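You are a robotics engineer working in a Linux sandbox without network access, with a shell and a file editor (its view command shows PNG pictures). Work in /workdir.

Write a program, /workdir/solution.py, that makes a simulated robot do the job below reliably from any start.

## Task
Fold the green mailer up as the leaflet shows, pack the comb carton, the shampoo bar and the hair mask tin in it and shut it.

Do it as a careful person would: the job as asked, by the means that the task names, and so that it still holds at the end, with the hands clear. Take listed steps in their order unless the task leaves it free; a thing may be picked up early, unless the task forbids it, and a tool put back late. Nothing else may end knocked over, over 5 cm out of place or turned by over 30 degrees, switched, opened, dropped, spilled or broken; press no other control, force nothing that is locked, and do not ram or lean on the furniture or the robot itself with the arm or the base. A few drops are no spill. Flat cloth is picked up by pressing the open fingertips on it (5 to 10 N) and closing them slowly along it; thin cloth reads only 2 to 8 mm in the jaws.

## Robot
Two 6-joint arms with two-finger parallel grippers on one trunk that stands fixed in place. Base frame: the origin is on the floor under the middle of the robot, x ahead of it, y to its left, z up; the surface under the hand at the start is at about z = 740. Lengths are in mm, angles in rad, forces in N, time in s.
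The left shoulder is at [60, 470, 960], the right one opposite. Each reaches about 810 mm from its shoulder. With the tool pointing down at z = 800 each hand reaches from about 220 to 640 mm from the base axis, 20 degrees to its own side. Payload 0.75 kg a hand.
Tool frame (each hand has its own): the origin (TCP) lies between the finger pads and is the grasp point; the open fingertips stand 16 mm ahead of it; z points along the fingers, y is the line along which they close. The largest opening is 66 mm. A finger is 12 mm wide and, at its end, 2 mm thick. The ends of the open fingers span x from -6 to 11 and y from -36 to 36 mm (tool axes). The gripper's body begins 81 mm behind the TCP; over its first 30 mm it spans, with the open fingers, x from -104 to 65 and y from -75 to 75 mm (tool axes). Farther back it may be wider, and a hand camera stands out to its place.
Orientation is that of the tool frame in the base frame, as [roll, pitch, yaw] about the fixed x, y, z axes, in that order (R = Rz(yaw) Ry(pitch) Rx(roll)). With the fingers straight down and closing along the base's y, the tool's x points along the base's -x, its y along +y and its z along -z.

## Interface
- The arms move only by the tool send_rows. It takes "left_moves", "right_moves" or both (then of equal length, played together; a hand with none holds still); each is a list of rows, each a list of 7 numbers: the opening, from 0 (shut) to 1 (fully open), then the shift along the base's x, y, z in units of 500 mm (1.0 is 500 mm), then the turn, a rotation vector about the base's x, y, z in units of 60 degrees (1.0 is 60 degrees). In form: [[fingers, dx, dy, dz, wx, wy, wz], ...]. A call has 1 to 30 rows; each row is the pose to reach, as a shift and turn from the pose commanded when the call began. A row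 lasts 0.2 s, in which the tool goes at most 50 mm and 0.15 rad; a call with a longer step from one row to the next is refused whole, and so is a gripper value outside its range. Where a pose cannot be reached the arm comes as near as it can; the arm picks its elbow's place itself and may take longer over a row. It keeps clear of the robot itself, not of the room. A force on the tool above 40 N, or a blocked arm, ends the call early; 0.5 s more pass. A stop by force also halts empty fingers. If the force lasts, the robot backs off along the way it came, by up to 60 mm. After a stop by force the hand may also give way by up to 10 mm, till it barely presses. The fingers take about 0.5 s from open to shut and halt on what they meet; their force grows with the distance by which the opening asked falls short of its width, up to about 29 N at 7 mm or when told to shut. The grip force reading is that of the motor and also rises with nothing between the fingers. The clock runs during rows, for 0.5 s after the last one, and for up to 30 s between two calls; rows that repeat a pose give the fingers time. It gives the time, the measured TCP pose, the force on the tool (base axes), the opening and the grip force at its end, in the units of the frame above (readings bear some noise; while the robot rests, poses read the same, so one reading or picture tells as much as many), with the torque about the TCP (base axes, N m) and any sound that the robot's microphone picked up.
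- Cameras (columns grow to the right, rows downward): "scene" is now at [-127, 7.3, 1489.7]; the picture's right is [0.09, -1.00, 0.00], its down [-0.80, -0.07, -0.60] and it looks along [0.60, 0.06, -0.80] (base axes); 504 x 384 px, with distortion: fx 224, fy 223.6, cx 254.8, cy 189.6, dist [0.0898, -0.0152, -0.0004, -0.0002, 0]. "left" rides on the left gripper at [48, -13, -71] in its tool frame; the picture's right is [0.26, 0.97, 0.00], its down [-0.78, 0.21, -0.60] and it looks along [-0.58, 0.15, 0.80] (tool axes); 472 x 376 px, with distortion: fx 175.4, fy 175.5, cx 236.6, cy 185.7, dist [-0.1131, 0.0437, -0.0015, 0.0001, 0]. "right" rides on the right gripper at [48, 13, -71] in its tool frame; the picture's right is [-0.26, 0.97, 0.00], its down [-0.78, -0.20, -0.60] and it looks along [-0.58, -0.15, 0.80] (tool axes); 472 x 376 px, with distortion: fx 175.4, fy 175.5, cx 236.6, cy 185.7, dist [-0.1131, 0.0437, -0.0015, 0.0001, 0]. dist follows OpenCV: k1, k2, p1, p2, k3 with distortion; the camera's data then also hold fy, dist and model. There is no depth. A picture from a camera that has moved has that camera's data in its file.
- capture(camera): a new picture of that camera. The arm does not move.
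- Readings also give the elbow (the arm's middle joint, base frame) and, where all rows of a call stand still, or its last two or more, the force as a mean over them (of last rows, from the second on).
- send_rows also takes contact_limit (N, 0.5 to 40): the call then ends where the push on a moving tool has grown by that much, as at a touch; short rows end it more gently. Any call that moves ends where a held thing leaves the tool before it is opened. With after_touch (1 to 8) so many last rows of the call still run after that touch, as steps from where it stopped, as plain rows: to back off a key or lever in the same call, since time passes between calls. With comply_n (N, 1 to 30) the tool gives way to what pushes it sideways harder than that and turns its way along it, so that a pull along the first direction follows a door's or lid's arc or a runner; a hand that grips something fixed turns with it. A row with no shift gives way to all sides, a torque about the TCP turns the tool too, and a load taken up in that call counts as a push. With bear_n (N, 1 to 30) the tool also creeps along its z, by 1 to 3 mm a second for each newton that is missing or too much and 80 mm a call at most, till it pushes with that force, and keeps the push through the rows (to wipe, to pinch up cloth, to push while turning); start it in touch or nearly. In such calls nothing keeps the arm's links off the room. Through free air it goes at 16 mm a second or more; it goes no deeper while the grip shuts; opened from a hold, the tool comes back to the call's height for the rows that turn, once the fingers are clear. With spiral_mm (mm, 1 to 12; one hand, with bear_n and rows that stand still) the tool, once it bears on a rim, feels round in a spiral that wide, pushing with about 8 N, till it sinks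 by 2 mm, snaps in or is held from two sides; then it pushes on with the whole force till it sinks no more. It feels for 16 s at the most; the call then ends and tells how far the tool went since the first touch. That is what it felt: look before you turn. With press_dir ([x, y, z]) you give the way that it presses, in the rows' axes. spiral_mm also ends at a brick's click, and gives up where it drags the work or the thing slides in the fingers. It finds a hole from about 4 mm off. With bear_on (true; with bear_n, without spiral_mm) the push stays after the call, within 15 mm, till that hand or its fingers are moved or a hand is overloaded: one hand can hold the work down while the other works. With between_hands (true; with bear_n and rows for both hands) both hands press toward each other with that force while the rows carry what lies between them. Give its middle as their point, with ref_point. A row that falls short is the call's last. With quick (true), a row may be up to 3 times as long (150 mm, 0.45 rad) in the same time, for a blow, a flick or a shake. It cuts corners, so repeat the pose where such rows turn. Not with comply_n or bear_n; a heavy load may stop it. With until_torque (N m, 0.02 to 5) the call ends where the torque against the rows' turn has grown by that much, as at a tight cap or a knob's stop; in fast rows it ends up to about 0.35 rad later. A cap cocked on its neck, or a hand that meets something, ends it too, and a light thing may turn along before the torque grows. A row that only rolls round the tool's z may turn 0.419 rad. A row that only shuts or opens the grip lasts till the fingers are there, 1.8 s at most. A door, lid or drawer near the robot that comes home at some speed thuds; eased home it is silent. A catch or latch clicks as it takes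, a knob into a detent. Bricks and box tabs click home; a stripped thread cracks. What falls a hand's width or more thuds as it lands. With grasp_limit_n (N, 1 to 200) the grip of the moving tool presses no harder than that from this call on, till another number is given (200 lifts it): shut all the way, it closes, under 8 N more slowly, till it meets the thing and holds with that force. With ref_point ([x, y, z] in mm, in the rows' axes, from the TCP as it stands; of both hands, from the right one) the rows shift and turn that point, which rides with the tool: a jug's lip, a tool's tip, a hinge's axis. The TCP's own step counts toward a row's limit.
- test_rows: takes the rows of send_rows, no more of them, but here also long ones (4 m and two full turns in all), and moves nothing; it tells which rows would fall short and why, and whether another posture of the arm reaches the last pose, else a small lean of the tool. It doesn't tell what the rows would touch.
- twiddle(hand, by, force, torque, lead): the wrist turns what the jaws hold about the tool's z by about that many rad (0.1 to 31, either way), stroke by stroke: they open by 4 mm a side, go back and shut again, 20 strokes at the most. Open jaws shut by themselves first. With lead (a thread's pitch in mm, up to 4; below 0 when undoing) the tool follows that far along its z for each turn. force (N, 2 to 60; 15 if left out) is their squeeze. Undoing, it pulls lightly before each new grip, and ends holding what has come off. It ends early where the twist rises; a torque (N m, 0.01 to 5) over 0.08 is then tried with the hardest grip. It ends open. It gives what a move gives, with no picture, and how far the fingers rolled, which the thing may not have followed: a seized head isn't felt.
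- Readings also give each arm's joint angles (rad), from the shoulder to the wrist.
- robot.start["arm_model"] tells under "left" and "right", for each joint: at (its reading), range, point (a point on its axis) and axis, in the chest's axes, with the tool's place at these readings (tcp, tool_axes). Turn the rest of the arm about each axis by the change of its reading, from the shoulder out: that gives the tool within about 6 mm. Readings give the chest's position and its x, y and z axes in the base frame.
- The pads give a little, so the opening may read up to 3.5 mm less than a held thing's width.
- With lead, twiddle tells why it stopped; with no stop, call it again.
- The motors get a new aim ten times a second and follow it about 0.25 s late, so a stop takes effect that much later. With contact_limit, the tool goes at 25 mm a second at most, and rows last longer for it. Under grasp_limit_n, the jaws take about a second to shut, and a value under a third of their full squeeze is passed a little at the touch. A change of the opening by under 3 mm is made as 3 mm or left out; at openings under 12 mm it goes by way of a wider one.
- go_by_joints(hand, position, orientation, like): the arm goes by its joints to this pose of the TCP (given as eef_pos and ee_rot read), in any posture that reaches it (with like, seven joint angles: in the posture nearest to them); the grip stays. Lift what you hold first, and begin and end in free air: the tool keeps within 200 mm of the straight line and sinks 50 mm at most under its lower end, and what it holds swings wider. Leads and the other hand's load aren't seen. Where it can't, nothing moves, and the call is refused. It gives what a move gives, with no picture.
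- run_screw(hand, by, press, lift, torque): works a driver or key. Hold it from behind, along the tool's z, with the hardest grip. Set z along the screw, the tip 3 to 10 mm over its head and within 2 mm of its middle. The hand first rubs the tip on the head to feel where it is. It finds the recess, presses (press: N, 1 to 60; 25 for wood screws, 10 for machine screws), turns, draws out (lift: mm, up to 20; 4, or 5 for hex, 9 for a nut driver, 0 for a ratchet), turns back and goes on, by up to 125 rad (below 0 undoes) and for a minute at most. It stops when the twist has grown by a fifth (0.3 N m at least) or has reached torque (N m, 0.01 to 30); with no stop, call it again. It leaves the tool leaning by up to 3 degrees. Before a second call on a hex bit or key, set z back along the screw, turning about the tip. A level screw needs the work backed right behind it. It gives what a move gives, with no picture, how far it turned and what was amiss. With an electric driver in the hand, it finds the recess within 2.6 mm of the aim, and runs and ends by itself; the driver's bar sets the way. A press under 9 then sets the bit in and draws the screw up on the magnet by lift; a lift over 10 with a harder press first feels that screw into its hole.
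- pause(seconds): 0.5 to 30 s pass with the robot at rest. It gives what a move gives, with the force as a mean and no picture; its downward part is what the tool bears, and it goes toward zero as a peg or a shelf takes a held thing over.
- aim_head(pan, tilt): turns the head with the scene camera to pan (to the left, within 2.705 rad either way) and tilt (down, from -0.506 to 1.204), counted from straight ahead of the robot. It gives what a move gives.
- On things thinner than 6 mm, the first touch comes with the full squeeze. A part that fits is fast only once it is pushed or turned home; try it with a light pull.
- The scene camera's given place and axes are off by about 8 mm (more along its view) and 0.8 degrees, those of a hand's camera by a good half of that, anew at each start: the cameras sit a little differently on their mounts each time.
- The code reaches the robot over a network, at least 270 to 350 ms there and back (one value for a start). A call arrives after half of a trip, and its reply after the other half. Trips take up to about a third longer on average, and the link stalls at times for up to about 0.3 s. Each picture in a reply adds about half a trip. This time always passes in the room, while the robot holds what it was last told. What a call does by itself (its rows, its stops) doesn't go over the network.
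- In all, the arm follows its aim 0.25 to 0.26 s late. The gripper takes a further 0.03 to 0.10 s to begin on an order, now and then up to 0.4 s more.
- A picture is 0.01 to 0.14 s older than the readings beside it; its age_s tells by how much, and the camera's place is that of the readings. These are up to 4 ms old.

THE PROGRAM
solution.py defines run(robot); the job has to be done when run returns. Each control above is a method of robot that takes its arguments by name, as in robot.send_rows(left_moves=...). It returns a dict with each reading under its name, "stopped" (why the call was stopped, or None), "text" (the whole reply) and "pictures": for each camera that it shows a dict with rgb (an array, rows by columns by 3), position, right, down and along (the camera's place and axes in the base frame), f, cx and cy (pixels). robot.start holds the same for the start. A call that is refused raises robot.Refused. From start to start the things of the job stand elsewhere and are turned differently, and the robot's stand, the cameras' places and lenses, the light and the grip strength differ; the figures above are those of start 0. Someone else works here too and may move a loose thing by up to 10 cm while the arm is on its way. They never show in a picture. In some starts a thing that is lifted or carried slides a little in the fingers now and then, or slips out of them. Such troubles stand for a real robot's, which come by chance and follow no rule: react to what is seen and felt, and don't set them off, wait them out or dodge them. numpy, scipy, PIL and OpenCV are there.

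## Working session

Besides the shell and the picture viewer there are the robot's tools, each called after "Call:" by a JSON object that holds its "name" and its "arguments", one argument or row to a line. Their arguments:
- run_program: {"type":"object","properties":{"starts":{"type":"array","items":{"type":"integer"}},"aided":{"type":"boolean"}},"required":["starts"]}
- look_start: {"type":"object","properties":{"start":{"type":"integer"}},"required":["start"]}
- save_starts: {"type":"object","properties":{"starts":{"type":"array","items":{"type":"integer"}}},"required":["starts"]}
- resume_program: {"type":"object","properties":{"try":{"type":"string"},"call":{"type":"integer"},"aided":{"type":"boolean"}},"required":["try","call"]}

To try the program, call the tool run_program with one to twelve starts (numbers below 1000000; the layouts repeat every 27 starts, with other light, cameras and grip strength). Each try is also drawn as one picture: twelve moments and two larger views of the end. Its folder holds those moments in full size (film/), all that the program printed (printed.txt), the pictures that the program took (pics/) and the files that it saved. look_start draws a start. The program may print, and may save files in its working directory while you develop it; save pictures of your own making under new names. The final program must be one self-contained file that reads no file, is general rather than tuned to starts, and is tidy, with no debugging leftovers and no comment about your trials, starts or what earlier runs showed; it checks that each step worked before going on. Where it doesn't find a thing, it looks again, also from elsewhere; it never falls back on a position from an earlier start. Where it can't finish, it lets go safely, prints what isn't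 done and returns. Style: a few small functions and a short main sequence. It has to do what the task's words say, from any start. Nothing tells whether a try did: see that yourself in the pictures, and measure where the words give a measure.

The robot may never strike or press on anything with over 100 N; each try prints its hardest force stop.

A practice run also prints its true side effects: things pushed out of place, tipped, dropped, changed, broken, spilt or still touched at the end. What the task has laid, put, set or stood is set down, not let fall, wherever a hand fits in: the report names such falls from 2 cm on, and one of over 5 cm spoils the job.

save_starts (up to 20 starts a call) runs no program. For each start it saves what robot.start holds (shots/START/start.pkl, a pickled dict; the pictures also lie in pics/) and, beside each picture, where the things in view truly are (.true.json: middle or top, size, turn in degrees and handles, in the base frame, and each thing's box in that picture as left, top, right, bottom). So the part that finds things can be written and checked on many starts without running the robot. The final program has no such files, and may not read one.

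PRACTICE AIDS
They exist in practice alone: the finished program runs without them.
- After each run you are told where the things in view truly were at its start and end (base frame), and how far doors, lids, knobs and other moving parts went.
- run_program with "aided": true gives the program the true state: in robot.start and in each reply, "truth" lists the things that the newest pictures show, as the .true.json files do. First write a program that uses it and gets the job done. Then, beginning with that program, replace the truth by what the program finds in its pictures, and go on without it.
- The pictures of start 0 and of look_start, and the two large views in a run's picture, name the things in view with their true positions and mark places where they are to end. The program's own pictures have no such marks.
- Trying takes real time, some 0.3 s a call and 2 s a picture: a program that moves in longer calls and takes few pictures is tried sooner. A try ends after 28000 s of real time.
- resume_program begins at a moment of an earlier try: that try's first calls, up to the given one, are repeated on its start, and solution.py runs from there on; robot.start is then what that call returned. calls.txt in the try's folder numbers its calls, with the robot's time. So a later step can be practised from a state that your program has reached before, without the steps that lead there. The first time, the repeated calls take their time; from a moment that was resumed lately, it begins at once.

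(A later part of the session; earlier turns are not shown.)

Call:
{"name": "run_program", "arguments": {
  "starts": [337,338,339,340,341,342,343,344,345]
}}

```text
start 337: the program ran to its end; ended at 954 s after 303 calls; force stops 0; side effects: none; picture: runs/129_start337/film.png
truly, at the start (base frame, mm): green mailer middle [300.0, -200.0, 741.0], turned -109.0 degrees; comb carton middle [544.0, -54.0, 748.0], turned 172.0 degrees; green mailer inside top [303.0, -201.0, 743.0], turned -109.0 degrees; shampoo bar middle [401.0, 115.0, 750.0], turned -41.0 degrees; hair mask tin middle [527.0, 161.0, 749.0], turned -67.0 degrees; green mailer left inner wall middle [365.0, -4.0, 741.0], turned to 0.0 degrees (shut 90.0, open 0.0); green mailer left wall top middle [353.0, -41.0, 741.0], turned to 0.0 degrees (shut 90.0, open 0.0); green mailer left outer wall middle [341.0, -77.0, 741.0], turned to -0.0 degrees (shut 90.0, open 0.0); green mailer back wall middle [389.0, -230.0, 741.0], turned to -0.0 degrees (shut 90.0, open 0.0); green mailer left front ear middle [248.0, -60.0, 741.0], turned to -0.0 degrees (shut 90.0, open 0.0); green mailer left back ear middle [425.0, -119.0, 741.0], turned to 0.0 degrees (shut 90.0, open 0.0); green mailer right back ear middle [351.0, -340.0, 741.0], turned to 0.0 degrees (shut 90.0, open 0.0); green mailer lid middle [477.0, -259.0, 741.0], turned to -0.0 degrees (shut 90.0, open 0.0); green mailer right outer wall middle [258.0, -322.0, 741.0], turned to -0.0 degrees (shut 90.0, open 0.0); green mailer front wall middle [210.0, -170.0, 741.0], turned to 0.0 degrees (shut 90.0, open 0.0); green mailer left lid wing middle [512.0, -157.0, 741.0], turned to 0.0 degrees (shut 90.0, open 0.0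)
truly, at the end (base frame, mm): green mailer right wall top middle [417.0, -114.0, 812.0], turned to 90.7 degrees (shut 90.0, open 0.0); green mailer right outer wall middle [417.0, -118.0, 777.0], turned to 89.6 degrees (shut 90.0, open 0.0); green mailer right inner wall middle [417.0, -111.0, 777.0], turned to 88.7 degrees (shut 90.0, open 0.0); green mailer left wall top middle [412.0, 66.0, 813.0], turned to 89.9 degrees (shut 90.0, open 0.0); green mailer left outer wall middle [411.0, 69.0, 777.0], turned to 89.6 degrees (shut 90.0, open 0.0); green mailer left inner wall middle [412.0, 62.0, 778.0], turned to 89.5 degrees (shut 90.0, open 0.0); green mailer lid middle [414.0, -24.0, 810.0], turned to 91.2 degrees (shut 90.0, open 0.0); green mailer front wall middle [355.0, -26.0, 777.0], turned to 89.3 degrees (shut 90.0, open 0.0)
truly, parts that move: green mailer left inner wall turns from 90 (shut) to 0 (open) degrees: 0 at the start, 0 to 108.2 on the way, 89.5 at the end; green mailer left wall top turns from 90 (shut) to 0 (open) degrees: 0 at the start, 0 to 99.2 on the way, 89.9 at the end; green mailer left outer wall turns from 90 (shut) to 0 (open) degrees: -0 at the start, -0 to 90.4 on the way, 89.6 at the end; green mailer back wall turns from 90 (shut) to 0 (open) degrees: -0 at the start, -0.3 to 92.3 on the way, 91.1 at the end; green mailer left front ear turns from 90 (shut) to 0 (open) degrees: -0 at the start, -72 to 127 on the way, 89.5 at the end; green mailer left back ear turns from 90 (shut) to 0 (open) degrees: 0 at the start, 0 to 111.2 on the way, 89.5 at the end; green mailer right back ear turns from 90 (shut) to 0 (open) degrees: 0 at the start, 0 to 160.2 on the way, 89.5 at the end; green mailer lid turns from 90 (shut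) to 0 (open) degrees: -0 at the start, -3.6 to 91.3 on the way, 91.2 at the end
The mailer is folded, packed and shut.

start 338: the program ran to its end; ended at 964 s after 311 calls; force stops 0; side effects: none; picture: runs/129_start338/film.png
truly, at the start (base frame, mm): green mailer middle [395.0, -198.0, 741.0], turned -115.0 degrees; comb carton middle [409.0, 223.0, 748.0], turned 167.0 degrees; green mailer inside top [399.0, -200.0, 743.0], turned -115.0 degrees; shampoo bar middle [312.0, 139.0, 750.0], turned -13.0 degrees; hair mask tin middle [516.0, 130.0, 749.0], turned -156.0 degrees; green mailer left front ear middle [359.0, -54.0, 741.0], turned to -0.0 degrees (shut 90.0, open 0.0); green mailer front wall middle [310.0, -159.0, 741.0], turned to 0.0 degrees (shut 90.0, open 0.0); green mailer left inner wall middle [481.0, -11.0, 741.0], turned to 0.0 degrees (shut 90.0, open 0.0); green mailer left wall top middle [465.0, -46.0, 741.0], turned to 0.0 degrees (shut 90.0, open 0.0); green mailer left outer wall middle [449.0, -81.0, 741.0], turned to -0.0 degrees (shut 90.0, open 0.0); green mailer right front ear middle [262.0, -265.0, 741.0], turned to -0.0 degrees (shut 90.0, open 0.0); green mailer back wall middle [481.0, -238.0, 741.0], turned to -0.0 degrees (shut 90.0, open 0.0); green mailer right outer wall middle [341.0, -315.0, 741.0], turned to -0.0 degrees (shut 90.0, open 0.0); green mailer left back ear middle [528.0, -132.0, 741.0], turned to 0.0 degrees (shut 90.0, open 0.0); green mailer right wall top middle [325.0, -351.0, 741.0], turned to 0.0 degrees (shut 90.0, open 0.0); green mailer right back ear middle [431.0, -343.0, 741.0], turned to 0.0 degrees (shut 90.0, open 0.0)
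truly, at the end (base frame, mm): green mailer right wall top middle [406.0, -106.0, 812.0], turned to 91.5 degrees (shut 90.0, open 0.0); green mailer right outer wall middle [405.0, -109.0, 777.0], turned to 89.6 degrees (shut 90.0, open 0.0); green mailer right inner wall middle [406.0, -102.0, 777.0], turned to 87.9 degrees (shut 90.0, open 0.0); green mailer left wall top middle [413.0, 75.0, 812.0], turned to 94.0 degrees (shut 90.0, open 0.0); green mailer left outer wall middle [413.0, 78.0, 777.0], turned to 89.6 degrees (shut 90.0, open 0.0); green mailer left inner wall middle [413.0, 71.0, 777.0], turned to 85.4 degrees (shut 90.0, open 0.0); green mailer lid middle [410.0, -16.0, 810.0], turned to 91.2 degrees (shut 90.0, open 0.0); green mailer front wall middle [350.0, -13.0, 777.0], turned to 89.3 degrees (shut 90.0, open 0.0)
truly, parts that move: green mailer left front ear turns from 90 (shut) to 0 (open) degrees: -0 at the start, -70.9 to 128.4 on the way, 89.5 at the end; green mailer front wall turns from 90 (shut) to 0 (open) degrees: 0 at the start, 0 to 159.3 on the way, 89.3 at the end; green mailer left inner wall turns from 90 (shut) to 0 (open) degrees: 0 at the start, 0 to 111.3 on the way, 85.4 at the end; green mailer left wall top turns from 90 (shut) to 0 (open) degrees: 0 at the start, 0 to 98 on the way, 94 at the end; green mailer left outer wall turns from 90 (shut) to 0 (open) degrees: -0 at the start, -0 to 90.3 on the way, 89.6 at the end; green mailer right front ear turns from 90 (shut) to 0 (open) degrees: -0 at the start, -70.9 to 122.6 on the way, 89.5 at the end; green mailer back wall turns from 90 (shut) to 0 (open) degrees: -0 at the start, -0.5 to 92.3 on the way, 91.1 at the end; green mailer right outer wall turns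 from 90 (shut) to 0 (open) degrees: -0 at the start, -0.1 to 90.3 on the way, 89.6 at the end
The mailer is folded, packed and shut.

start 339: the program ran to its end; ended at 991 s after 321 calls; force stops 0; side effects: none; picture: runs/129_start339/film.png
truly, at the start (base frame, mm): green mailer middle [319.0, -130.0, 741.0], turned -63.0 degrees; comb carton middle [566.0, 238.0, 748.0], turned -43.0 degrees; green mailer inside top [323.0, -128.0, 743.0], turned -63.0 degrees; shampoo bar middle [293.0, 233.0, 750.0], turned 2.0 degrees; hair mask tin middle [386.0, 181.0, 749.0], turned -169.0 degrees; green mailer right back ear middle [455.0, -191.0, 741.0], turned to 0.0 degrees (shut 90.0, open 0.0); green mailer back wall middle [403.0, -87.0, 741.0], turned to -0.0 degrees (shut 90.0, open 0.0); green mailer right outer wall middle [378.0, -245.0, 741.0], turned to -0.0 degrees (shut 90.0, open 0.0); green mailer right wall top middle [396.0, -280.0, 741.0], turned to 0.0 degrees (shut 90.0, open 0.0); green mailer right lid wing middle [535.0, -141.0, 741.0], turned to 0.0 degrees (shut 90.0, open 0.0); green mailer lid middle [486.0, -45.0, 741.0], turned to -0.0 degrees (shut 90.0, open 0.0); green mailer right inner wall middle [413.0, -314.0, 741.0], turned to 0.0 degrees (shut 90.0, open 0.0); green mailer right front ear middle [289.0, -276.0, 741.0], turned to -0.0 degrees (shut 90.0, open 0.0); green mailer front wall middle [235.0, -173.0, 741.0], turned to 0.0 degrees (shut 90.0, open 0.0); green mailer left back ear middle [349.0, 16.0, 741.0], turned to 0.0 degrees (shut 90.0, open 0.0); green mailer left lid wing middle [436.0, 52.0, 741.0], turned to 0.0 degrees (shut 90.0, open 0.0)
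truly, at the end (base frame, mm): green mailer right wall top middle [420.0, -102.0, 813.0], turned to 89.2 degrees (shut 90.0, open 0.0); green mailer right outer wall middle [420.0, -106.0, 777.0], turned to 89.6 degrees (shut 90.0, open 0.0); green mailer right inner wall middle [420.0, -98.0, 778.0], turned to 90.2 degrees (shut 90.0, open 0.0); green mailer left wall top middle [411.0, 78.0, 812.0], turned to 94.8 degrees (shut 90.0, open 0.0); green mailer left outer wall middle [411.0, 81.0, 777.0], turned to 89.7 degrees (shut 90.0, open 0.0); green mailer left inner wall middle [411.0, 74.0, 777.0], turned to 85.1 degrees (shut 90.0, open 0.0); green mailer lid middle [416.0, -12.0, 810.0], turned to 91.2 degrees (shut 90.0, open 0.0); green mailer front wall middle [356.0, -15.0, 777.0], turned to 89.3 degrees (shut 90.0, open 0.0)
truly, parts that move: green mailer right back ear turns from 90 (shut) to 0 (open) degrees: 0 at the start, 0 to 161.6 on the way, 89.5 at the end; green mailer back wall turns from 90 (shut) to 0 (open) degrees: -0 at the start, -0.2 to 92.3 on the way, 91.1 at the end; green mailer right outer wall turns from 90 (shut) to 0 (open) degrees: -0 at the start, -0.1 to 90.3 on the way, 89.6 at the end; green mailer right wall top turns from 90 (shut) to 0 (open) degrees: 0 at the start, 0 to 96.8 on the way, 89.2 at the end; green mailer right lid wing turns from 90 (shut) to 0 (open) degrees: 0 at the start, 0 to 172 on the way, 98.9 at the end; green mailer lid turns from 90 (shut) to 0 (open) degrees: -0 at the start, -3.4 to 91.2 on the way, 91.2 at the end; green mailer right inner wall turns from 90 (shut) to 0 (open) degrees: 0 at the start, 0 to 110.7 on the way, 90.2 at the end; green mailer right front ear turns from 90 (shut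) to 0 (open) degrees: -0 at the start, -72.6 to 122.4 on the way, 89.5 at the end
The mailer is folded, packed and shut.

start 340: the program ran to its end; ended at 612 s after 210 calls; force stops 3, the hardest at 40 N; side effects: none; picture: runs/129_start340/film.png
truly, at the start (base frame, mm): green mailer middle [312.0, -93.0, 741.0], turned -67.0 degrees; comb carton middle [424.0, 240.0, 748.0], turned -109.0 degrees; green mailer inside top [315.0, -92.0, 743.0], turned -67.0 degrees; shampoo bar middle [603.0, 223.0, 750.0], turned -158.0 degrees; hair mask tin middle [333.0, 206.0, 749.0], turned 160.0 degrees; green mailer front wall middle [225.0, -131.0, 741.0], turned to 0.0 degrees (shut 90.0, open 0.0); green mailer left outer wall middle [261.0, 25.0, 741.0], turned to -0.0 degrees (shut 90.0, open 0.0); green mailer left front ear middle [180.0, -23.0, 741.0], turned to -0.0 degrees (shut 90.0, open 0.0); green mailer back wall middle [399.0, -56.0, 741.0], turned to -0.0 degrees (shut 90.0, open 0.0); green mailer left wall top middle [245.0, 61.0, 741.0], turned to 0.0 degrees (shut 90.0, open 0.0); green mailer left back ear middle [351.0, 50.0, 741.0], turned to 0.0 degrees (shut 90.0, open 0.0); green mailer right outer wall middle [363.0, -212.0, 741.0], turned to -0.0 degrees (shut 90.0, open 0.0); green mailer right front ear middle [272.0, -237.0, 741.0], turned to -0.0 degrees (shut 90.0, open 0.0); green mailer left inner wall middle [230.0, 96.0, 741.0], turned to 0.0 degrees (shut 90.0, open 0.0); green mailer right back ear middle [443.0, -164.0, 741.0], turned to 0.0 degrees (shut 90.0, open 0.0); green mailer right wall top middle [378.0, -248.0, 741.0], turned to 0.0 degrees (shut 90.0, open 0.0)
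truly, at the end (base frame, mm): green mailer middle [401.0, 38.0, 741.0], turned -76.0 degrees; comb carton middle [441.0, -645.0, 748.0], turned 99.0 degrees; green mailer inside top [405.0, 39.0, 743.0], turned -76.0 degrees; shampoo bar middle [318.0, -776.0, 750.0], turned 60.0 degrees; hair mask tin middle [322.0, -646.0, 749.0], turned 101.0 degrees; green mailer left lid wing middle [433.0, 158.0, 870.0], turned to 0.3 degrees (shut 90.0, open 0.0); green mailer left wall top middle [379.0, 126.0, 813.0], turned to 81.4 degrees (shut 90.0, open 0.0); green mailer left outer wall middle [378.0, 129.0, 777.0], turned to 89.7 degrees (shut 90.0, open 0.0); green mailer left inner wall middle [380.0, 122.0, 779.0], turned to 98.0 degrees (shut 90.0, open 0.0); green mailer right inner wall middle [434.0, -89.0, 838.0], turned to 3.7 degrees (shut 90.0, open 0.0); green mailer tuck flap middle [461.0, 54.0, 959.0], turned to -0.1 degrees (shut 90.0, open 0.0); green mailer right wall top middle [436.0, -95.0, 800.0], turned to 45.5 degrees (shut 90.0, open 0.0); green mailer lid middle [460.0, 53.0, 870.0], turned to -0.8 degrees (shut 90.0, open 0.0); green mailer right lid wing middle [487.0, -52.0, 870.0], turned to 0.1 degrees (shut 90.0, open 0.0); green mailer right outer wall middle [430.0, -74.0, 769.0], turned to 50.9 degrees (shut 90.0, open 0.0); green mailer right front ear middle [393.0, -58.0, 775.0], turned to 88.0 degrees (shut 90.0, open 0.0)
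truly, parts that move: green mailer front wall turns from 90 (shut) to 0 (open) degrees: 0 at the start, 0 to 159.4 on the way, 90.6 at the end; green mailer left outer wall turns from 90 (shut) to 0 (open) degrees: -0 at the start, -0 to 90.3 on the way, 89.7 at the end; green mailer left front ear turns from 90 (shut) to 0 (open) degrees: -0 at the start, -71.4 to 127.8 on the way, 89.6 at the end; green mailer back wall turns from 90 (shut) to 0 (open) degrees: -0 at the start, -0.5 to 92.4 on the way, 89.9 at the end; green mailer left wall top turns from 90 (shut) to 0 (open) degrees: 0 at the start, 0 to 98 on the way, 81.4 at the end; green mailer left back ear turns from 90 (shut) to 0 (open) degrees: 0 at the start, 0 to 105.9 on the way, 89.5 at the end; green mailer right outer wall turns from 90 (shut) to 0 (open) degrees: -0 at the start, -0 to 90.4 on the way, 50.9 at the end; green mailer right front ear turns from 90 (shut) to 0 (open) degrees: -0 at the start, -71.4 to 123.6 on the way, 88 at the end
Stopped: stopped in row 16 (right hand): the force on the tool passed its limit at 40 N (the readings are from after the stop). Not done: folding the right side, packing the goods, shutting the lid.

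start 341: the program ran to its end; ended at 914 s after 292 calls; force stops 0; side effects: none; picture: runs/129_start341/film.png
truly, at the start (base frame, mm): green mailer middle [290.0, -83.0, 741.0], turned -103.0 degrees; comb carton middle [592.0, 121.0, 748.0], turned 5.0 degrees; green mailer inside top [293.0, -83.0, 743.0], turned -103.0 degrees; shampoo bar middle [332.0, 210.0, 750.0], turned -171.0 degrees; hair mask tin middle [489.0, 219.0, 749.0], turned 0.0 degrees; green mailer back wall middle [382.0, -104.0, 741.0], turned to -0.0 degrees (shut 90.0, open 0.0); green mailer right back ear middle [354.0, -217.0, 741.0], turned to 0.0 degrees (shut 90.0, open 0.0); green mailer left inner wall middle [336.0, 118.0, 741.0], turned to 0.0 degrees (shut 90.0, open 0.0); green mailer right outer wall middle [260.0, -208.0, 741.0], turned to -0.0 degrees (shut 90.0, open 0.0); green mailer lid middle [472.0, -125.0, 741.0], turned to -0.0 degrees (shut 90.0, open 0.0); green mailer front wall middle [198.0, -61.0, 741.0], turned to 0.0 degrees (shut 90.0, open 0.0); green mailer right wall top middle [252.0, -246.0, 741.0], turned to 0.0 degrees (shut 90.0, open 0.0); green mailer left back ear middle [407.0, 10.0, 741.0], turned to 0.0 degrees (shut 90.0, open 0.0); green mailer left wall top middle [327.0, 81.0, 741.0], turned to 0.0 degrees (shut 90.0, open 0.0); green mailer right lid wing middle [448.0, -231.0, 741.0], turned to 0.0 degrees (shut 90.0, open 0.0); green mailer left outer wall middle [319.0, 43.0, 741.0], turned to -0.0 degrees (shut 90.0, open 0.0)
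truly, at the end (base frame, mm): green mailer right wall top middle [416.0, -110.0, 812.0], turned to 91.8 degrees (shut 90.0, open 0.0); green mailer right outer wall middle [416.0, -114.0, 777.0], turned to 89.6 degrees (shut 90.0, open 0.0); green mailer right inner wall middle [416.0, -107.0, 777.0], turned to 87.7 degrees (shut 90.0, open 0.0); green mailer left wall top middle [409.0, 70.0, 812.0], turned to 90.9 degrees (shut 90.0, open 0.0); green mailer left outer wall middle [409.0, 73.0, 777.0], turned to 89.6 degrees (shut 90.0, open 0.0); green mailer left inner wall middle [409.0, 66.0, 777.0], turned to 88.6 degrees (shut 90.0, open 0.0); green mailer lid middle [413.0, -20.0, 810.0], turned to 91.2 degrees (shut 90.0, open 0.0); green mailer front wall middle [353.0, -22.0, 777.0], turned to 89.3 degrees (shut 90.0, open 0.0)
truly, parts that move: green mailer back wall turns from 90 (shut) to 0 (open) degrees: -0 at the start, -0.5 to 92.3 on the way, 91.1 at the end; green mailer right back ear turns from 90 (shut) to 0 (open) degrees: 0 at the start, 0 to 154.1 on the way, 89.5 at the end; green mailer left inner wall turns from 90 (shut) to 0 (open) degrees: 0 at the start, 0 to 108.7 on the way, 88.6 at the end; green mailer right outer wall turns from 90 (shut) to 0 (open) degrees: -0 at the start, -0 to 90.3 on the way, 89.6 at the end; green mailer lid turns from 90 (shut) to 0 (open) degrees: -0 at the start, -3.4 to 91.2 on the way, 91.2 at the end; green mailer front wall turns from 90 (shut) to 0 (open) degrees: 0 at the start, 0 to 159.5 on the way, 89.3 at the end; green mailer right wall top turns from 90 (shut) to 0 (open) degrees: 0 at the start, 0 to 97.7 on the way, 91.8 at the end; green mailer left back ear turns from 90 (shut) to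 0 (open) degrees: 0 at the start, 0 to 105.5 on the way, 89.5 at the end
The mailer is folded, packed and shut.

start 342: the program ran to its end; ended at 971 s after 336 calls; force stops 0; side effects: none; picture: runs/129_start342/film.png
truly, at the start (base frame, mm): green mailer middle [289.0, -91.0, 741.0], turned -72.0 degrees; comb carton middle [525.0, 113.0, 748.0], turned -7.0 degrees; green mailer inside top [292.0, -90.0, 743.0], turned -72.0 degrees; shampoo bar middle [459.0, 200.0, 750.0], turned 132.0 degrees; hair mask tin middle [367.0, 179.0, 749.0], turned 91.0 degrees; green mailer right back ear middle [414.0, -173.0, 741.0], turned to 0.0 degrees (shut 90.0, open 0.0); green mailer back wall middle [378.0, -62.0, 741.0], turned to -0.0 degrees (shut 90.0, open 0.0); green mailer right outer wall middle [329.0, -214.0, 741.0], turned to -0.0 degrees (shut 90.0, open 0.0); green mailer right lid wing middle [501.0, -135.0, 741.0], turned to 0.0 degrees (shut 90.0, open 0.0); green mailer right wall top middle [341.0, -251.0, 741.0], turned to 0.0 degrees (shut 90.0, open 0.0); green mailer lid middle [466.0, -32.0, 741.0], turned to -0.0 degrees (shut 90.0, open 0.0); green mailer right inner wall middle [353.0, -287.0, 741.0], turned to 0.0 degrees (shut 90.0, open 0.0); green mailer right front ear middle [237.0, -231.0, 741.0], turned to -0.0 degrees (shut 90.0, open 0.0); green mailer front wall middle [199.0, -121.0, 741.0], turned to 0.0 degrees (shut 90.0, open 0.0); green mailer left back ear middle [340.0, 48.0, 741.0], turned to 0.0 degrees (shut 90.0, open 0.0); green mailer tuck flap middle [551.0, -4.0, 741.0], turned to -0.0 degrees (shut 90.0, open 0.0)
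truly, at the end (base frame, mm): green mailer right wall top middle [405.0, -107.0, 813.0], turned to 89.2 degrees (shut 90.0, open 0.0); green mailer right outer wall middle [405.0, -110.0, 777.0], turned to 89.6 degrees (shut 90.0, open 0.0); green mailer left wall top middle [403.0, 74.0, 812.0], turned to 94.8 degrees (shut 90.0, open 0.0); green mailer right inner wall middle [405.0, -103.0, 778.0], turned to 90.2 degrees (shut 90.0, open 0.0); green mailer left outer wall middle [403.0, 77.0, 777.0], turned to 89.7 degrees (shut 90.0, open 0.0); green mailer lid middle [404.0, -16.0, 810.0], turned to 91.2 degrees (shut 90.0, open 0.0); green mailer front wall middle [344.0, -17.0, 777.0], turned to 89.3 degrees (shut 90.0, open 0.0)
truly, parts that move: green mailer right back ear turns from 90 (shut) to 0 (open) degrees: 0 at the start, 0 to 160.5 on the way, 89.5 at the end; green mailer back wall turns from 90 (shut) to 0 (open) degrees: -0 at the start, -0.4 to 92.4 on the way, 91.1 at the end; green mailer right outer wall turns from 90 (shut) to 0 (open) degrees: -0 at the start, -0.1 to 90.3 on the way, 89.6 at the end; green mailer right lid wing turns from 90 (shut) to 0 (open) degrees: 0 at the start, 0 to 172 on the way, 98.7 at the end; green mailer right wall top turns from 90 (shut) to 0 (open) degrees: 0 at the start, 0 to 90.2 on the way, 89.2 at the end; green mailer lid turns from 90 (shut) to 0 (open) degrees: -0 at the start, -2.8 to 91.2 on the way, 91.2 at the end; green mailer right inner wall turns from 90 (shut) to 0 (open) degrees: 0 at the start, 0 to 111 on the way, 90.2 at the end; green mailer right front ear turns from 90 (shut) to 0 (open) degrees: -0 at the start, -72.7 to 123.2 on the way, 89.5 at the end
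The mailer is folded, packed and shut.

start 343: the program ran to its end; ended at 972 s after 321 calls; force stops 0; side effects: none; picture: runs/129_start343/film.png
truly, at the start (base frame, mm): green mailer middle [269.0, -62.0, 741.0], turned -91.0 degrees; comb carton middle [595.0, 198.0, 748.0], turned -150.0 degrees; green mailer inside top [273.0, -62.0, 743.0], turned -91.0 degrees; shampoo bar middle [368.0, 247.0, 750.0], turned -87.0 degrees; hair mask tin middle [466.0, 175.0, 749.0], turned -77.0 degrees; green mailer back wall middle [364.0, -63.0, 741.0], turned to -0.0 degrees (shut 90.0, open 0.0); green mailer right back ear middle [360.0, -179.0, 741.0], turned to 0.0 degrees (shut 90.0, open 0.0); green mailer lid middle [456.0, -64.0, 741.0], turned to -0.0 degrees (shut 90.0, open 0.0); green mailer left back ear middle [364.0, 53.0, 741.0], turned to 0.0 degrees (shut 90.0, open 0.0); green mailer right outer wall middle [267.0, -191.0, 741.0], turned to -0.0 degrees (shut 90.0, open 0.0); green mailer right lid wing middle [455.0, -173.0, 741.0], turned to 0.0 degrees (shut 90.0, open 0.0); green mailer left outer wall middle [271.0, 67.0, 741.0], turned to -0.0 degrees (shut 90.0, open 0.0); green mailer left lid wing middle [458.0, 44.0, 741.0], turned to 0.0 degrees (shut 90.0, open 0.0); green mailer front wall middle [175.0, -61.0, 741.0], turned to -0.0 degrees (shut 90.0, open 0.0); green mailer right wall top middle [267.0, -230.0, 741.0], turned to 0.0 degrees (shut 90.0, open 0.0); green mailer left wall top middle [271.0, 106.0, 741.0], turned to 0.0 degrees (shut 90.0, open 0.0)
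truly, at the end (base frame, mm): green mailer right wall top middle [431.0, -108.0, 813.0], turned to 90.1 degrees (shut 90.0, open 0.0); green mailer right outer wall middle [432.0, -111.0, 777.0], turned to 89.6 degrees (shut 90.0, open 0.0); green mailer left wall top middle [417.0, 72.0, 812.0], turned to 94.8 degrees (shut 90.0, open 0.0); green mailer right inner wall middle [431.0, -104.0, 778.0], turned to 89.4 degrees (shut 90.0, open 0.0); green mailer left outer wall middle [417.0, 75.0, 777.0], turned to 89.7 degrees (shut 90.0, open 0.0); green mailer left inner wall middle [417.0, 68.0, 777.0], turned to 85.2 degrees (shut 90.0, open 0.0); green mailer lid middle [425.0, -18.0, 810.0], turned to 91.3 degrees (shut 90.0, open 0.0); green mailer front wall middle [365.0, -23.0, 777.0], turned to 89.3 degrees (shut 90.0, open 0.0); green mailer back wall middle [482.0, -13.0, 777.0], turned to 91.0 degrees (shut 90.0, open 0.0)
truly, parts that move: green mailer back wall turns from 90 (shut) to 0 (open) degrees: -0 at the start, -0.6 to 92.3 on the way, 91 at the end; green mailer right back ear turns from 90 (shut) to 0 (open) degrees: 0 at the start, 0 to 163.4 on the way, 89.5 at the end; green mailer lid turns from 90 (shut) to 0 (open) degrees: -0 at the start, -2.9 to 91.3 on the way, 91.3 at the end; green mailer left back ear turns from 90 (shut) to 0 (open) degrees: 0 at the start, 0 to 109.9 on the way, 89.5 at the end; green mailer right outer wall turns from 90 (shut) to 0 (open) degrees: -0 at the start, -0 to 90.4 on the way, 89.6 at the end; green mailer right lid wing turns from 90 (shut) to 0 (open) degrees: 0 at the start, 0 to 172 on the way, 98.8 at the end; green mailer left outer wall turns from 90 (shut) to 0 (open) degrees: -0 at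 the start, -0 to 90.3 on the way, 89.7 at the end; green mailer left lid wing turns from 90 (shut) to 0 (open) degrees: 0 at the start, 0 to 172 on the way, 98.8 at the end
The mailer is folded, packed and shut.

start 344: the program ran to its end; ended at 987 s after 317 calls; force stops 0; side effects: none; picture: runs/129_start344/film.png
truly, at the start (base frame, mm): green mailer middle [360.0, -157.0, 741.0], turned -111.0 degrees; comb carton middle [654.0, 185.0, 748.0], turned 157.0 degrees; green mailer inside top [363.0, -159.0, 743.0], turned -111.0 degrees; shampoo bar middle [408.0, 214.0, 750.0], turned -66.0 degrees; hair mask tin middle [491.0, 164.0, 749.0], turned 4.0 degrees; green mailer front wall middle [272.0, -124.0, 741.0], turned to 0.0 degrees (shut 90.0, open 0.0); green mailer left front ear middle [315.0, -15.0, 741.0], turned to -0.0 degrees (shut 90.0, open 0.0); green mailer left inner wall middle [434.0, 35.0, 741.0], turned to 0.0 degrees (shut 90.0, open 0.0); green mailer right front ear middle [231.0, -232.0, 741.0], turned to -0.0 degrees (shut 90.0, open 0.0); green mailer left outer wall middle [406.0, -37.0, 741.0], turned to -0.0 degrees (shut 90.0, open 0.0); green mailer back wall middle [448.0, -191.0, 741.0], turned to -0.0 degrees (shut 90.0, open 0.0); green mailer right outer wall middle [313.0, -278.0, 741.0], turned to -0.0 degrees (shut 90.0, open 0.0); green mailer left wall top middle [420.0, -1.0, 741.0], turned to 0.0 degrees (shut 90.0, open 0.0); green mailer left back ear middle [489.0, -82.0, 741.0], turned to 0.0 degrees (shut 90.0, open 0.0); green mailer right wall top middle [299.0, -314.0, 741.0], turned to 0.0 degrees (shut 90.0, open 0.0); green mailer right back ear middle [405.0, -300.0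, 741.0], turned to 0.0 degrees (shut 90.0, open 0.0)
truly, at the end (base frame, mm): green mailer right wall top middle [405.0, -108.0, 813.0], turned to 89.0 degrees (shut 90.0, open 0.0); green mailer right outer wall middle [406.0, -112.0, 777.0], turned to 89.6 degrees (shut 90.0, open 0.0); green mailer right inner wall middle [405.0, -105.0, 778.0], turned to 90.4 degrees (shut 90.0, open 0.0); green mailer left wall top middle [401.0, 72.0, 812.0], turned to 94.0 degrees (shut 90.0, open 0.0); green mailer left outer wall middle [401.0, 75.0, 777.0], turned to 89.6 degrees (shut 90.0, open 0.0); green mailer left inner wall middle [401.0, 68.0, 777.0], turned to 85.4 degrees (shut 90.0, open 0.0); green mailer lid middle [403.0, -18.0, 810.0], turned to 91.2 degrees (shut 90.0, open 0.0); green mailer front wall middle [344.0, -20.0, 777.0], turned to 89.3 degrees (shut 90.0, open 0.0)
truly, parts that move: green mailer front wall turns from 90 (shut) to 0 (open) degrees: 0 at the start, -0.1 to 158.8 on the way, 89.3 at the end; green mailer left front ear turns from 90 (shut) to 0 (open) degrees: -0 at the start, -68.1 to 127.1 on the way, 89.5 at the end; green mailer left inner wall turns from 90 (shut) to 0 (open) degrees: 0 at the start, 0 to 110 on the way, 85.4 at the end; green mailer right front ear turns from 90 (shut) to 0 (open) degrees: -0 at the start, -68.1 to 122.9 on the way, 89.5 at the end; green mailer left outer wall turns from 90 (shut) to 0 (open) degrees: -0 at the start, -0 to 90.3 on the way, 89.6 at the end; green mailer back wall turns from 90 (shut) to 0 (open) degrees: -0 at the start, -0.3 to 92.3 on the way, 91.1 at the end; green mailer right outer wall turns from 90 (shut) to 0 (open) degrees: -0 at the start, -0.1 to 90.3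 on the way, 89.6 at the end; green mailer left wall top turns from 90 (shut) to 0 (open) degrees: 0 at the start, 0 to 98.2 on the way, 94 at the end
The mailer is folded, packed and shut.

start 345: the program ran to its end; ended at 1025 s after 328 calls; force stops 0; side effects: none; picture: runs/129_start345/film.png
truly, at the start (base frame, mm): green mailer middle [357.0, -160.0, 741.0], turned -104.0 degrees; comb carton middle [633.0, 69.0, 748.0], turned -169.0 degrees; green mailer inside top [361.0, -161.0, 743.0], turned -104.0 degrees; shampoo bar middle [480.0, 189.0, 750.0], turned -168.0 degrees; hair mask tin middle [510.0, 90.0, 749.0], turned -63.0 degrees; green mailer front wall middle [266.0, -138.0, 741.0], turned to 0.0 degrees (shut 90.0, open 0.0); green mailer left inner wall middle [406.0, 40.0, 741.0], turned to 0.0 degrees (shut 90.0, open 0.0); green mailer right front ear middle [239.0, -251.0, 741.0], turned to -0.0 degrees (shut 90.0, open 0.0); green mailer right outer wall middle [326.0, -286.0, 741.0], turned to -0.0 degrees (shut 90.0, open 0.0); green mailer back wall middle [449.0, -183.0, 741.0], turned to -0.0 degrees (shut 90.0, open 0.0); green mailer left front ear middle [295.0, -25.0, 741.0], turned to -0.0 degrees (shut 90.0, open 0.0); green mailer left outer wall middle [388.0, -35.0, 741.0], turned to -0.0 degrees (shut 90.0, open 0.0); green mailer left wall top middle [397.0, 3.0, 741.0], turned to 0.0 degrees (shut 90.0, open 0.0); green mailer right wall top middle [317.0, -323.0, 741.0], turned to 0.0 degrees (shut 90.0, open 0.0); green mailer right back ear middle [420.0, -296.0, 741.0], turned to 0.0 degrees (shut 90.0, open 0.0); green mailer left back ear middle [475.0, -70.0, 741.0], turned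 to 0.0 degrees (shut 90.0, open 0.0)
truly, at the end (base frame, mm): green mailer right wall top middle [418.0, -102.0, 813.0], turned to 89.1 degrees (shut 90.0, open 0.0); green mailer right outer wall middle [418.0, -105.0, 777.0], turned to 89.6 degrees (shut 90.0, open 0.0); green mailer right inner wall middle [417.0, -98.0, 778.0], turned to 90.3 degrees (shut 90.0, open 0.0); green mailer left wall top middle [409.0, 78.0, 812.0], turned to 93.8 degrees (shut 90.0, open 0.0); green mailer left outer wall middle [409.0, 81.0, 777.0], turned to 89.6 degrees (shut 90.0, open 0.0); green mailer left inner wall middle [409.0, 74.0, 777.0], turned to 85.6 degrees (shut 90.0, open 0.0); green mailer lid middle [413.0, -12.0, 810.0], turned to 91.2 degrees (shut 90.0, open 0.0); green mailer front wall middle [354.0, -15.0, 777.0], turned to 89.3 degrees (shut 90.0, open 0.0)
truly, parts that move: green mailer front wall turns from 90 (shut) to 0 (open) degrees: 0 at the start, 0 to 159.8 on the way, 89.3 at the end; green mailer left inner wall turns from 90 (shut) to 0 (open) degrees: 0 at the start, 0 to 110.2 on the way, 85.6 at the end; green mailer right front ear turns from 90 (shut) to 0 (open) degrees: -0 at the start, -72.5 to 123.3 on the way, 89.5 at the end; green mailer right outer wall turns from 90 (shut) to 0 (open) degrees: -0 at the start, -0.1 to 90.3 on the way, 89.6 at the end; green mailer back wall turns from 90 (shut) to 0 (open) degrees: -0 at the start, -0.4 to 92.3 on the way, 91.1 at the end; green mailer left front ear turns from 90 (shut) to 0 (open) degrees: -0 at the start, -72.5 to 127.2 on the way, 89.5 at the end; green mailer left outer wall turns from 90 (shut) to 0 (open) degrees: -0 at the start, -0 to 90.4 on the way, 89.6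 at the end; green mailer left wall top turns from 90 (shut) to 0 (open) degrees: 0 at the start, 0 to 97.8 on the way, 93.8 at the end
The mailer is folded, packed and shut.
```

View /workdir/runs/129_start340/film.png

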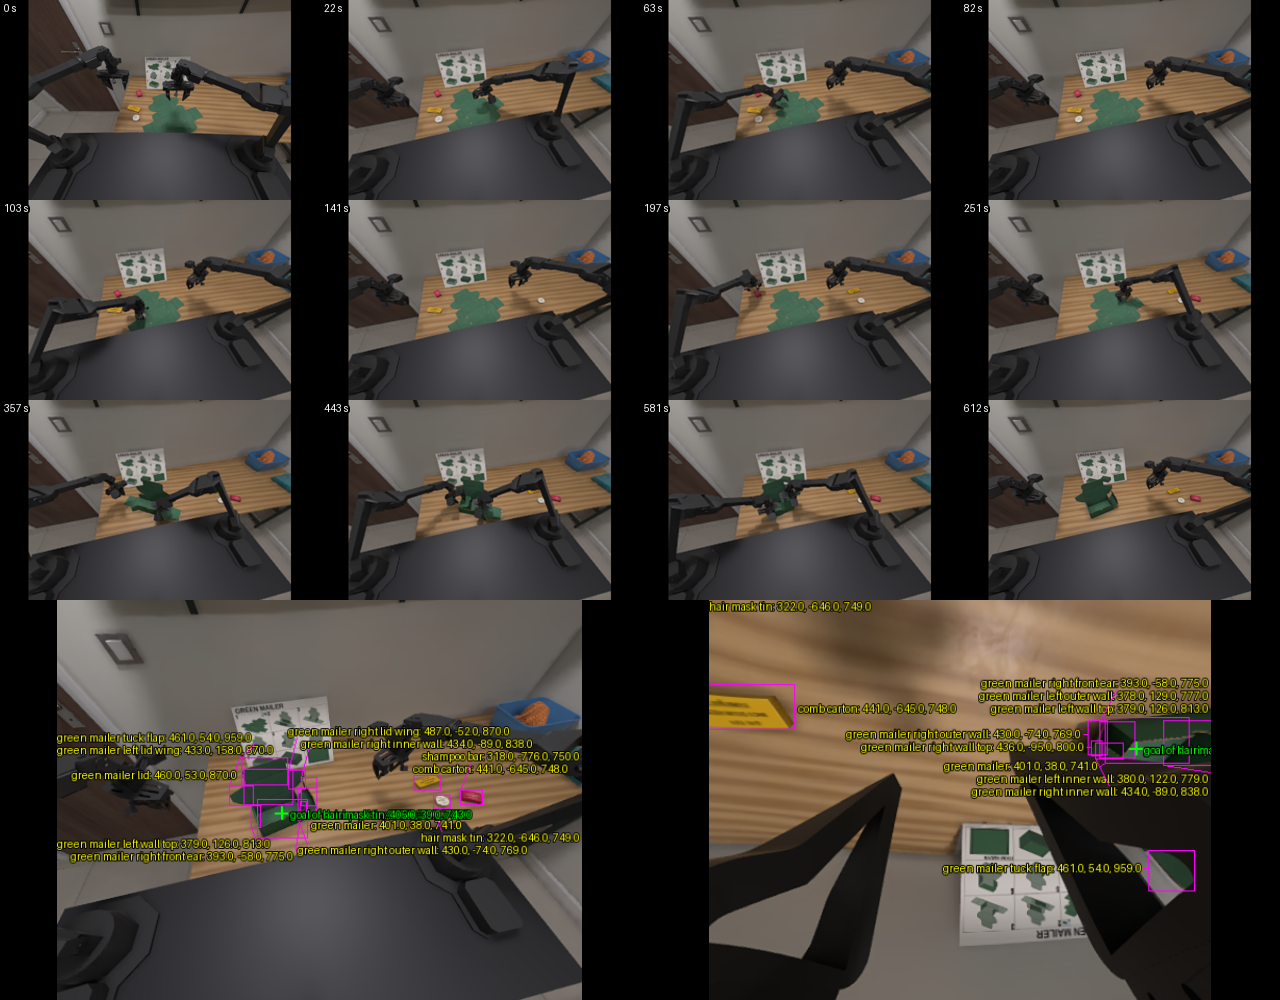

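```bash
cd /workdir && tail -45 runs/129_start340/calls.txt | tr '\n' ';'; echo; ls runs/129_start340/pics | grep png | tail -14 | tr '\n' ' '; ls src; sed -n '/^def at_side/,/^def find/p' solution.py
```

```text
166 481.2 s send_rows;167 481.6 s capture;168 482.1 s capture;169 485.8 s send_rows;170 489.1 s send_rows;171 489.4 s capture;172 490.0 s capture;173 491.9 s send_rows;174 492.3 s capture;175 492.8 s capture;176 497.5 s send_rows;177 504.4 s send_rows;178 507.7 s send_rows;179 508.0 s capture;180 508.6 s capture;181 514.5 s send_rows;182 514.9 s capture;183 515.5 s capture;184 519.4 s send_rows;185 526.4 s send_rows;186 533.2 s send_rows;187 536.9 s send_rows;188 543.9 s send_rows;189 550.8 s send_rows;190 553.4 s send_rows;191 553.8 s capture;192 554.3 s capture;193 558.2 s send_rows;194 565.3 s send_rows;195 571.9 s send_rows;196 572.3 s capture;197 572.9 s capture;198 578.4 s send_rows;199 579.6 s go_by_joints;200 580.7 s go_by_joints;201 584.4 s send_rows;202 585.4 s go_by_joints;203 586.5 s go_by_joints;204 590.5 s send_rows;205 591.5 s go_by_joints;206 592.6 s go_by_joints;207 599.5 s send_rows;208 602.0 s send_rows;209 608.9 s send_rows;210 612.3 s send_rows;
206_left.png 207_right.png 210_left.png 211_right.png 214_left.png 215_right.png 219_left.png 220_right.png 222_left.png 223_right.png 233_left.png 234_right.png 238_left.png 239_right.png a_geom.py
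b_arm.py
c_model.py
c_see.py
c_track.py
c_wares.py
d_cal.py
e_job.py
f_walls.py
g_sides.py
h_pack.py
i_lid.py
j_main.py
def at_side(job, hand, x, z, lean, opening):
    """The tool with its inner fingertip x out from the middle and z high, leaning outwards; and its opening."""
    s = -SIDE[hand]
    R = rot(X, 8) @ axes(lean, 90 + 90 * s, 90 - s * np.interp(lean, [0, 30, 43], [0, 35, 90]))
    return job.box @ tip_at([s * x, -10, z], R, finger(R, -s * X, opening)), opening


def curl_side(job, hand):
    """The other hand tips the mailer; the fingers get under the side, stand it up and bend it over the ears."""
    rig, s, other = job.rig, -SIDE[hand], HANDS[hand == LEFT]
    grip = inv(job.box) @ rig[other].goal
    arc = [(96 + r * cos(angle), r * sin(angle), 43, 0)
           for angle, r in ((12, 132), (28, 126), (42, 110), (55, 85), (68, 62), (80, 58), (92, 55))]
    job.travel(hand, *at_side(job, hand, 262, 45, 43, 0))
    job.tilt(other, [-s * 93, 0, 0], Y, -s * 5, grip)
    job.trace(hand, at_side, [(262, 45, 43, 0), (258, 8, 43, 0), (230, 8, 43, 0), arc[0]], 50, 1)
    job.tilt(other, [-s * 93, 0, 0], Y, 0, grip)
    job.angles[hand + " outer"] = 90
    job.trace(hand, at_side, arc, 100, 3)
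    rig.go({}, rest=4)
    job.trace(hand, at_side, [arc[-1], (100, 112, 34, 0), (98, 114, 30, 64)], 100)
    job.angles.update({hand + " top": 65, hand + " inner": 14, hand + " front ear": 90, hand + " back ear": 90})
    job.trace(hand, at_side, [(98, 114, 30, 64), (75, 110, 28, 64), (52, 97, 25, 64), (38, 80, 22, 64)], 100, 3)


def dip_inner_wall(job, hand):
    """The inner finger bends the inner wall down, past the tops of the front and back walls."""
    job.locate({"back": 3, hand + " outer": 3, hand + " top": 5, hand + " inner": 5})
    job.trace(hand, at_side, [(38, 80, 22, 64), (58, 82, 18, 42), (59, 66, 12, 39), (61, 57, 8, 36)], 60, 3)
    job.rig.go({}, rest=6)


def lock_side(job, hand):
    """The jaws bring the inner wall against the outer one, and push it down with a light grip till its tabs click."""
    rig = job.rig
    job.trace(hand, at_side, [(61, 57, 8, 36), (52, 42, 4, 45), (53, 26, 0, 44), (62, 20, 0, 35), (72, 20, 0, 24)],
              80, 3)
    rig.run()
    rig.heard = ""
    for force in (200, 6, 200, 4):
        rig.go({hand: at_side(job, hand, 82, 22, 0, 13)[0]}, speed=30, opening={hand: 13}, rest=3)
        rig.run(grasp_limit_n=200)
        rig.squeeze(hand, force)
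        rig.go({hand: at_side(job, hand, 84, 17, 0, 9)[0]}, speed=20, push={hand: [0, 0, -13]}, rest=6)
        job.press(hand, 0, 2)
        with suppress(Stopped):
            rig.run()
        if rig.heard.count("click") >= 2:
            break
    job.back_off(hand, 95, 30)
    rig.run(grasp_limit_n=200)
    job.angles.update({hand + " outer": 90, hand + " top": 85, hand + " inner": 95})
    job.travel(hand, on_side(job, hand, 105), 0)
    job.locate({"back": 2}, {hand + " outer": 48, hand + " top": 40, hand + " inner": 70})
    require(job.angles[hand + " outer"] > 80, f"the {hand} wall's tabs do not hold")


def on_side(job, hand, z):
    return job.box @ tip_at([-SIDE[hand] * 86, -8, z], axes(20, 90, 90 + 90 * SIDE[hand]))


def press_side(job, hand):
    """Shut fingertips press a side wall's tabs all the way home."""
    job.hover(hand, lambda: on_side(job, hand, 105), 0)
    job.rig.go({hand: on_side(job, hand, 75)}, speed=40)
    job.press(hand, 18, 6)
    with suppress(Stopped):
        job.rig.run()
    job.rig.go({hand: on_side(job, hand, 105)}, push={hand: [0, 0, 0]})


def bring_to_left(job):
    """Carries the mailer to the left hand and stands its back wall up. Tells whether it is in good reach there."""
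    swing_back(job, 46, 0)
    job.carry(RIGHT, STATION[LEFT], lift=6)
    job.watch(LEFT)
    swing_back(job, 92, 22)
    job.locate({}, {"back": 20})
    require(job.angles["back"] > 80, "the back wall has not come up")
    return apart(job.box, STATION[LEFT]) < 14


def fold_left_side(job):
    """The right hand holds the back wall, and leans it back where it or the lid's wing is in the way."""
    if not bring_to_left(job):
        bring_to_left(job)
    fold_ears(job, LEFT)
    swing_back(job, 80, 4)
    job.locate({"back": 4})
    curl_side(job, LEFT)
    swing_back(job, 85, 7)
    dip_inner_wall(job, LEFT)
    swing_back(job, 90, 12)
    lock_side(job, LEFT)


def fold_right_side(job):
    """The left hand takes the mailer over, by its finished wall."""
    job.hover(LEFT, lambda: at_side(job, LEFT, 73.5, 105, 0, 30)[0], 30, {HANDLE: 10})
    job.rig.go({LEFT: at_side(job, LEFT, 73.5, 22, 0, 30)[0]}, speed=70)
    job.pinch(LEFT, "left wall", WALL)
    job.back_off(RIGHT, 70, 16)
    job.angles[HANDLE] = 62
    job.locate({"back": 4, HANDLE: 10})
    job.carry(LEFT, STATION[LEFT], lift=2)
    job.press(LEFT, 10)
    job.locate()
    fold_ears(job, RIGHT)
    job.park(RIGHT)
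    job.carry(LEFT, STATION[RIGHT])
    job.press(LEFT, 6)
    job.watch(RIGHT)
    job.locate({"back": 3})
    curl_side(job, RIGHT)
    dip_inner_wall(job, RIGHT)
    lock_side(job, RIGHT)
    job.angles.update({"front": 89, "back": 89})
    job.park(RIGHT)
    job.carry(LEFT, STATION_LID)
    job.back_off(LEFT, 90, 30)
    job.watch(LEFT)
    press_side(job, RIGHT)
    job.park(RIGHT)
    press_side(job, LEFT)
    job.watch(LEFT)


# -------------------------------------------------------- moving the goods

HOVER, CARRY = 60, 32
HUB = [(340, 0), (370, -35), (310, -30), (310, 30), (390, 10)]
STORE = [(x, y) for y in (-640, -770) for x in (320, 440, 560)]
OUTSIDE = np.vstack([HULL] + [[2.5 + x * (5 + 0.28 * d), y * out, 16 - d] for d in (0, 10, 20, 35, 55)
                              for out in (33, 35 + 0.44 * d) for x in (-1, 0, 1) for y in (-1, 1)])


def find(job, name, hand):
```

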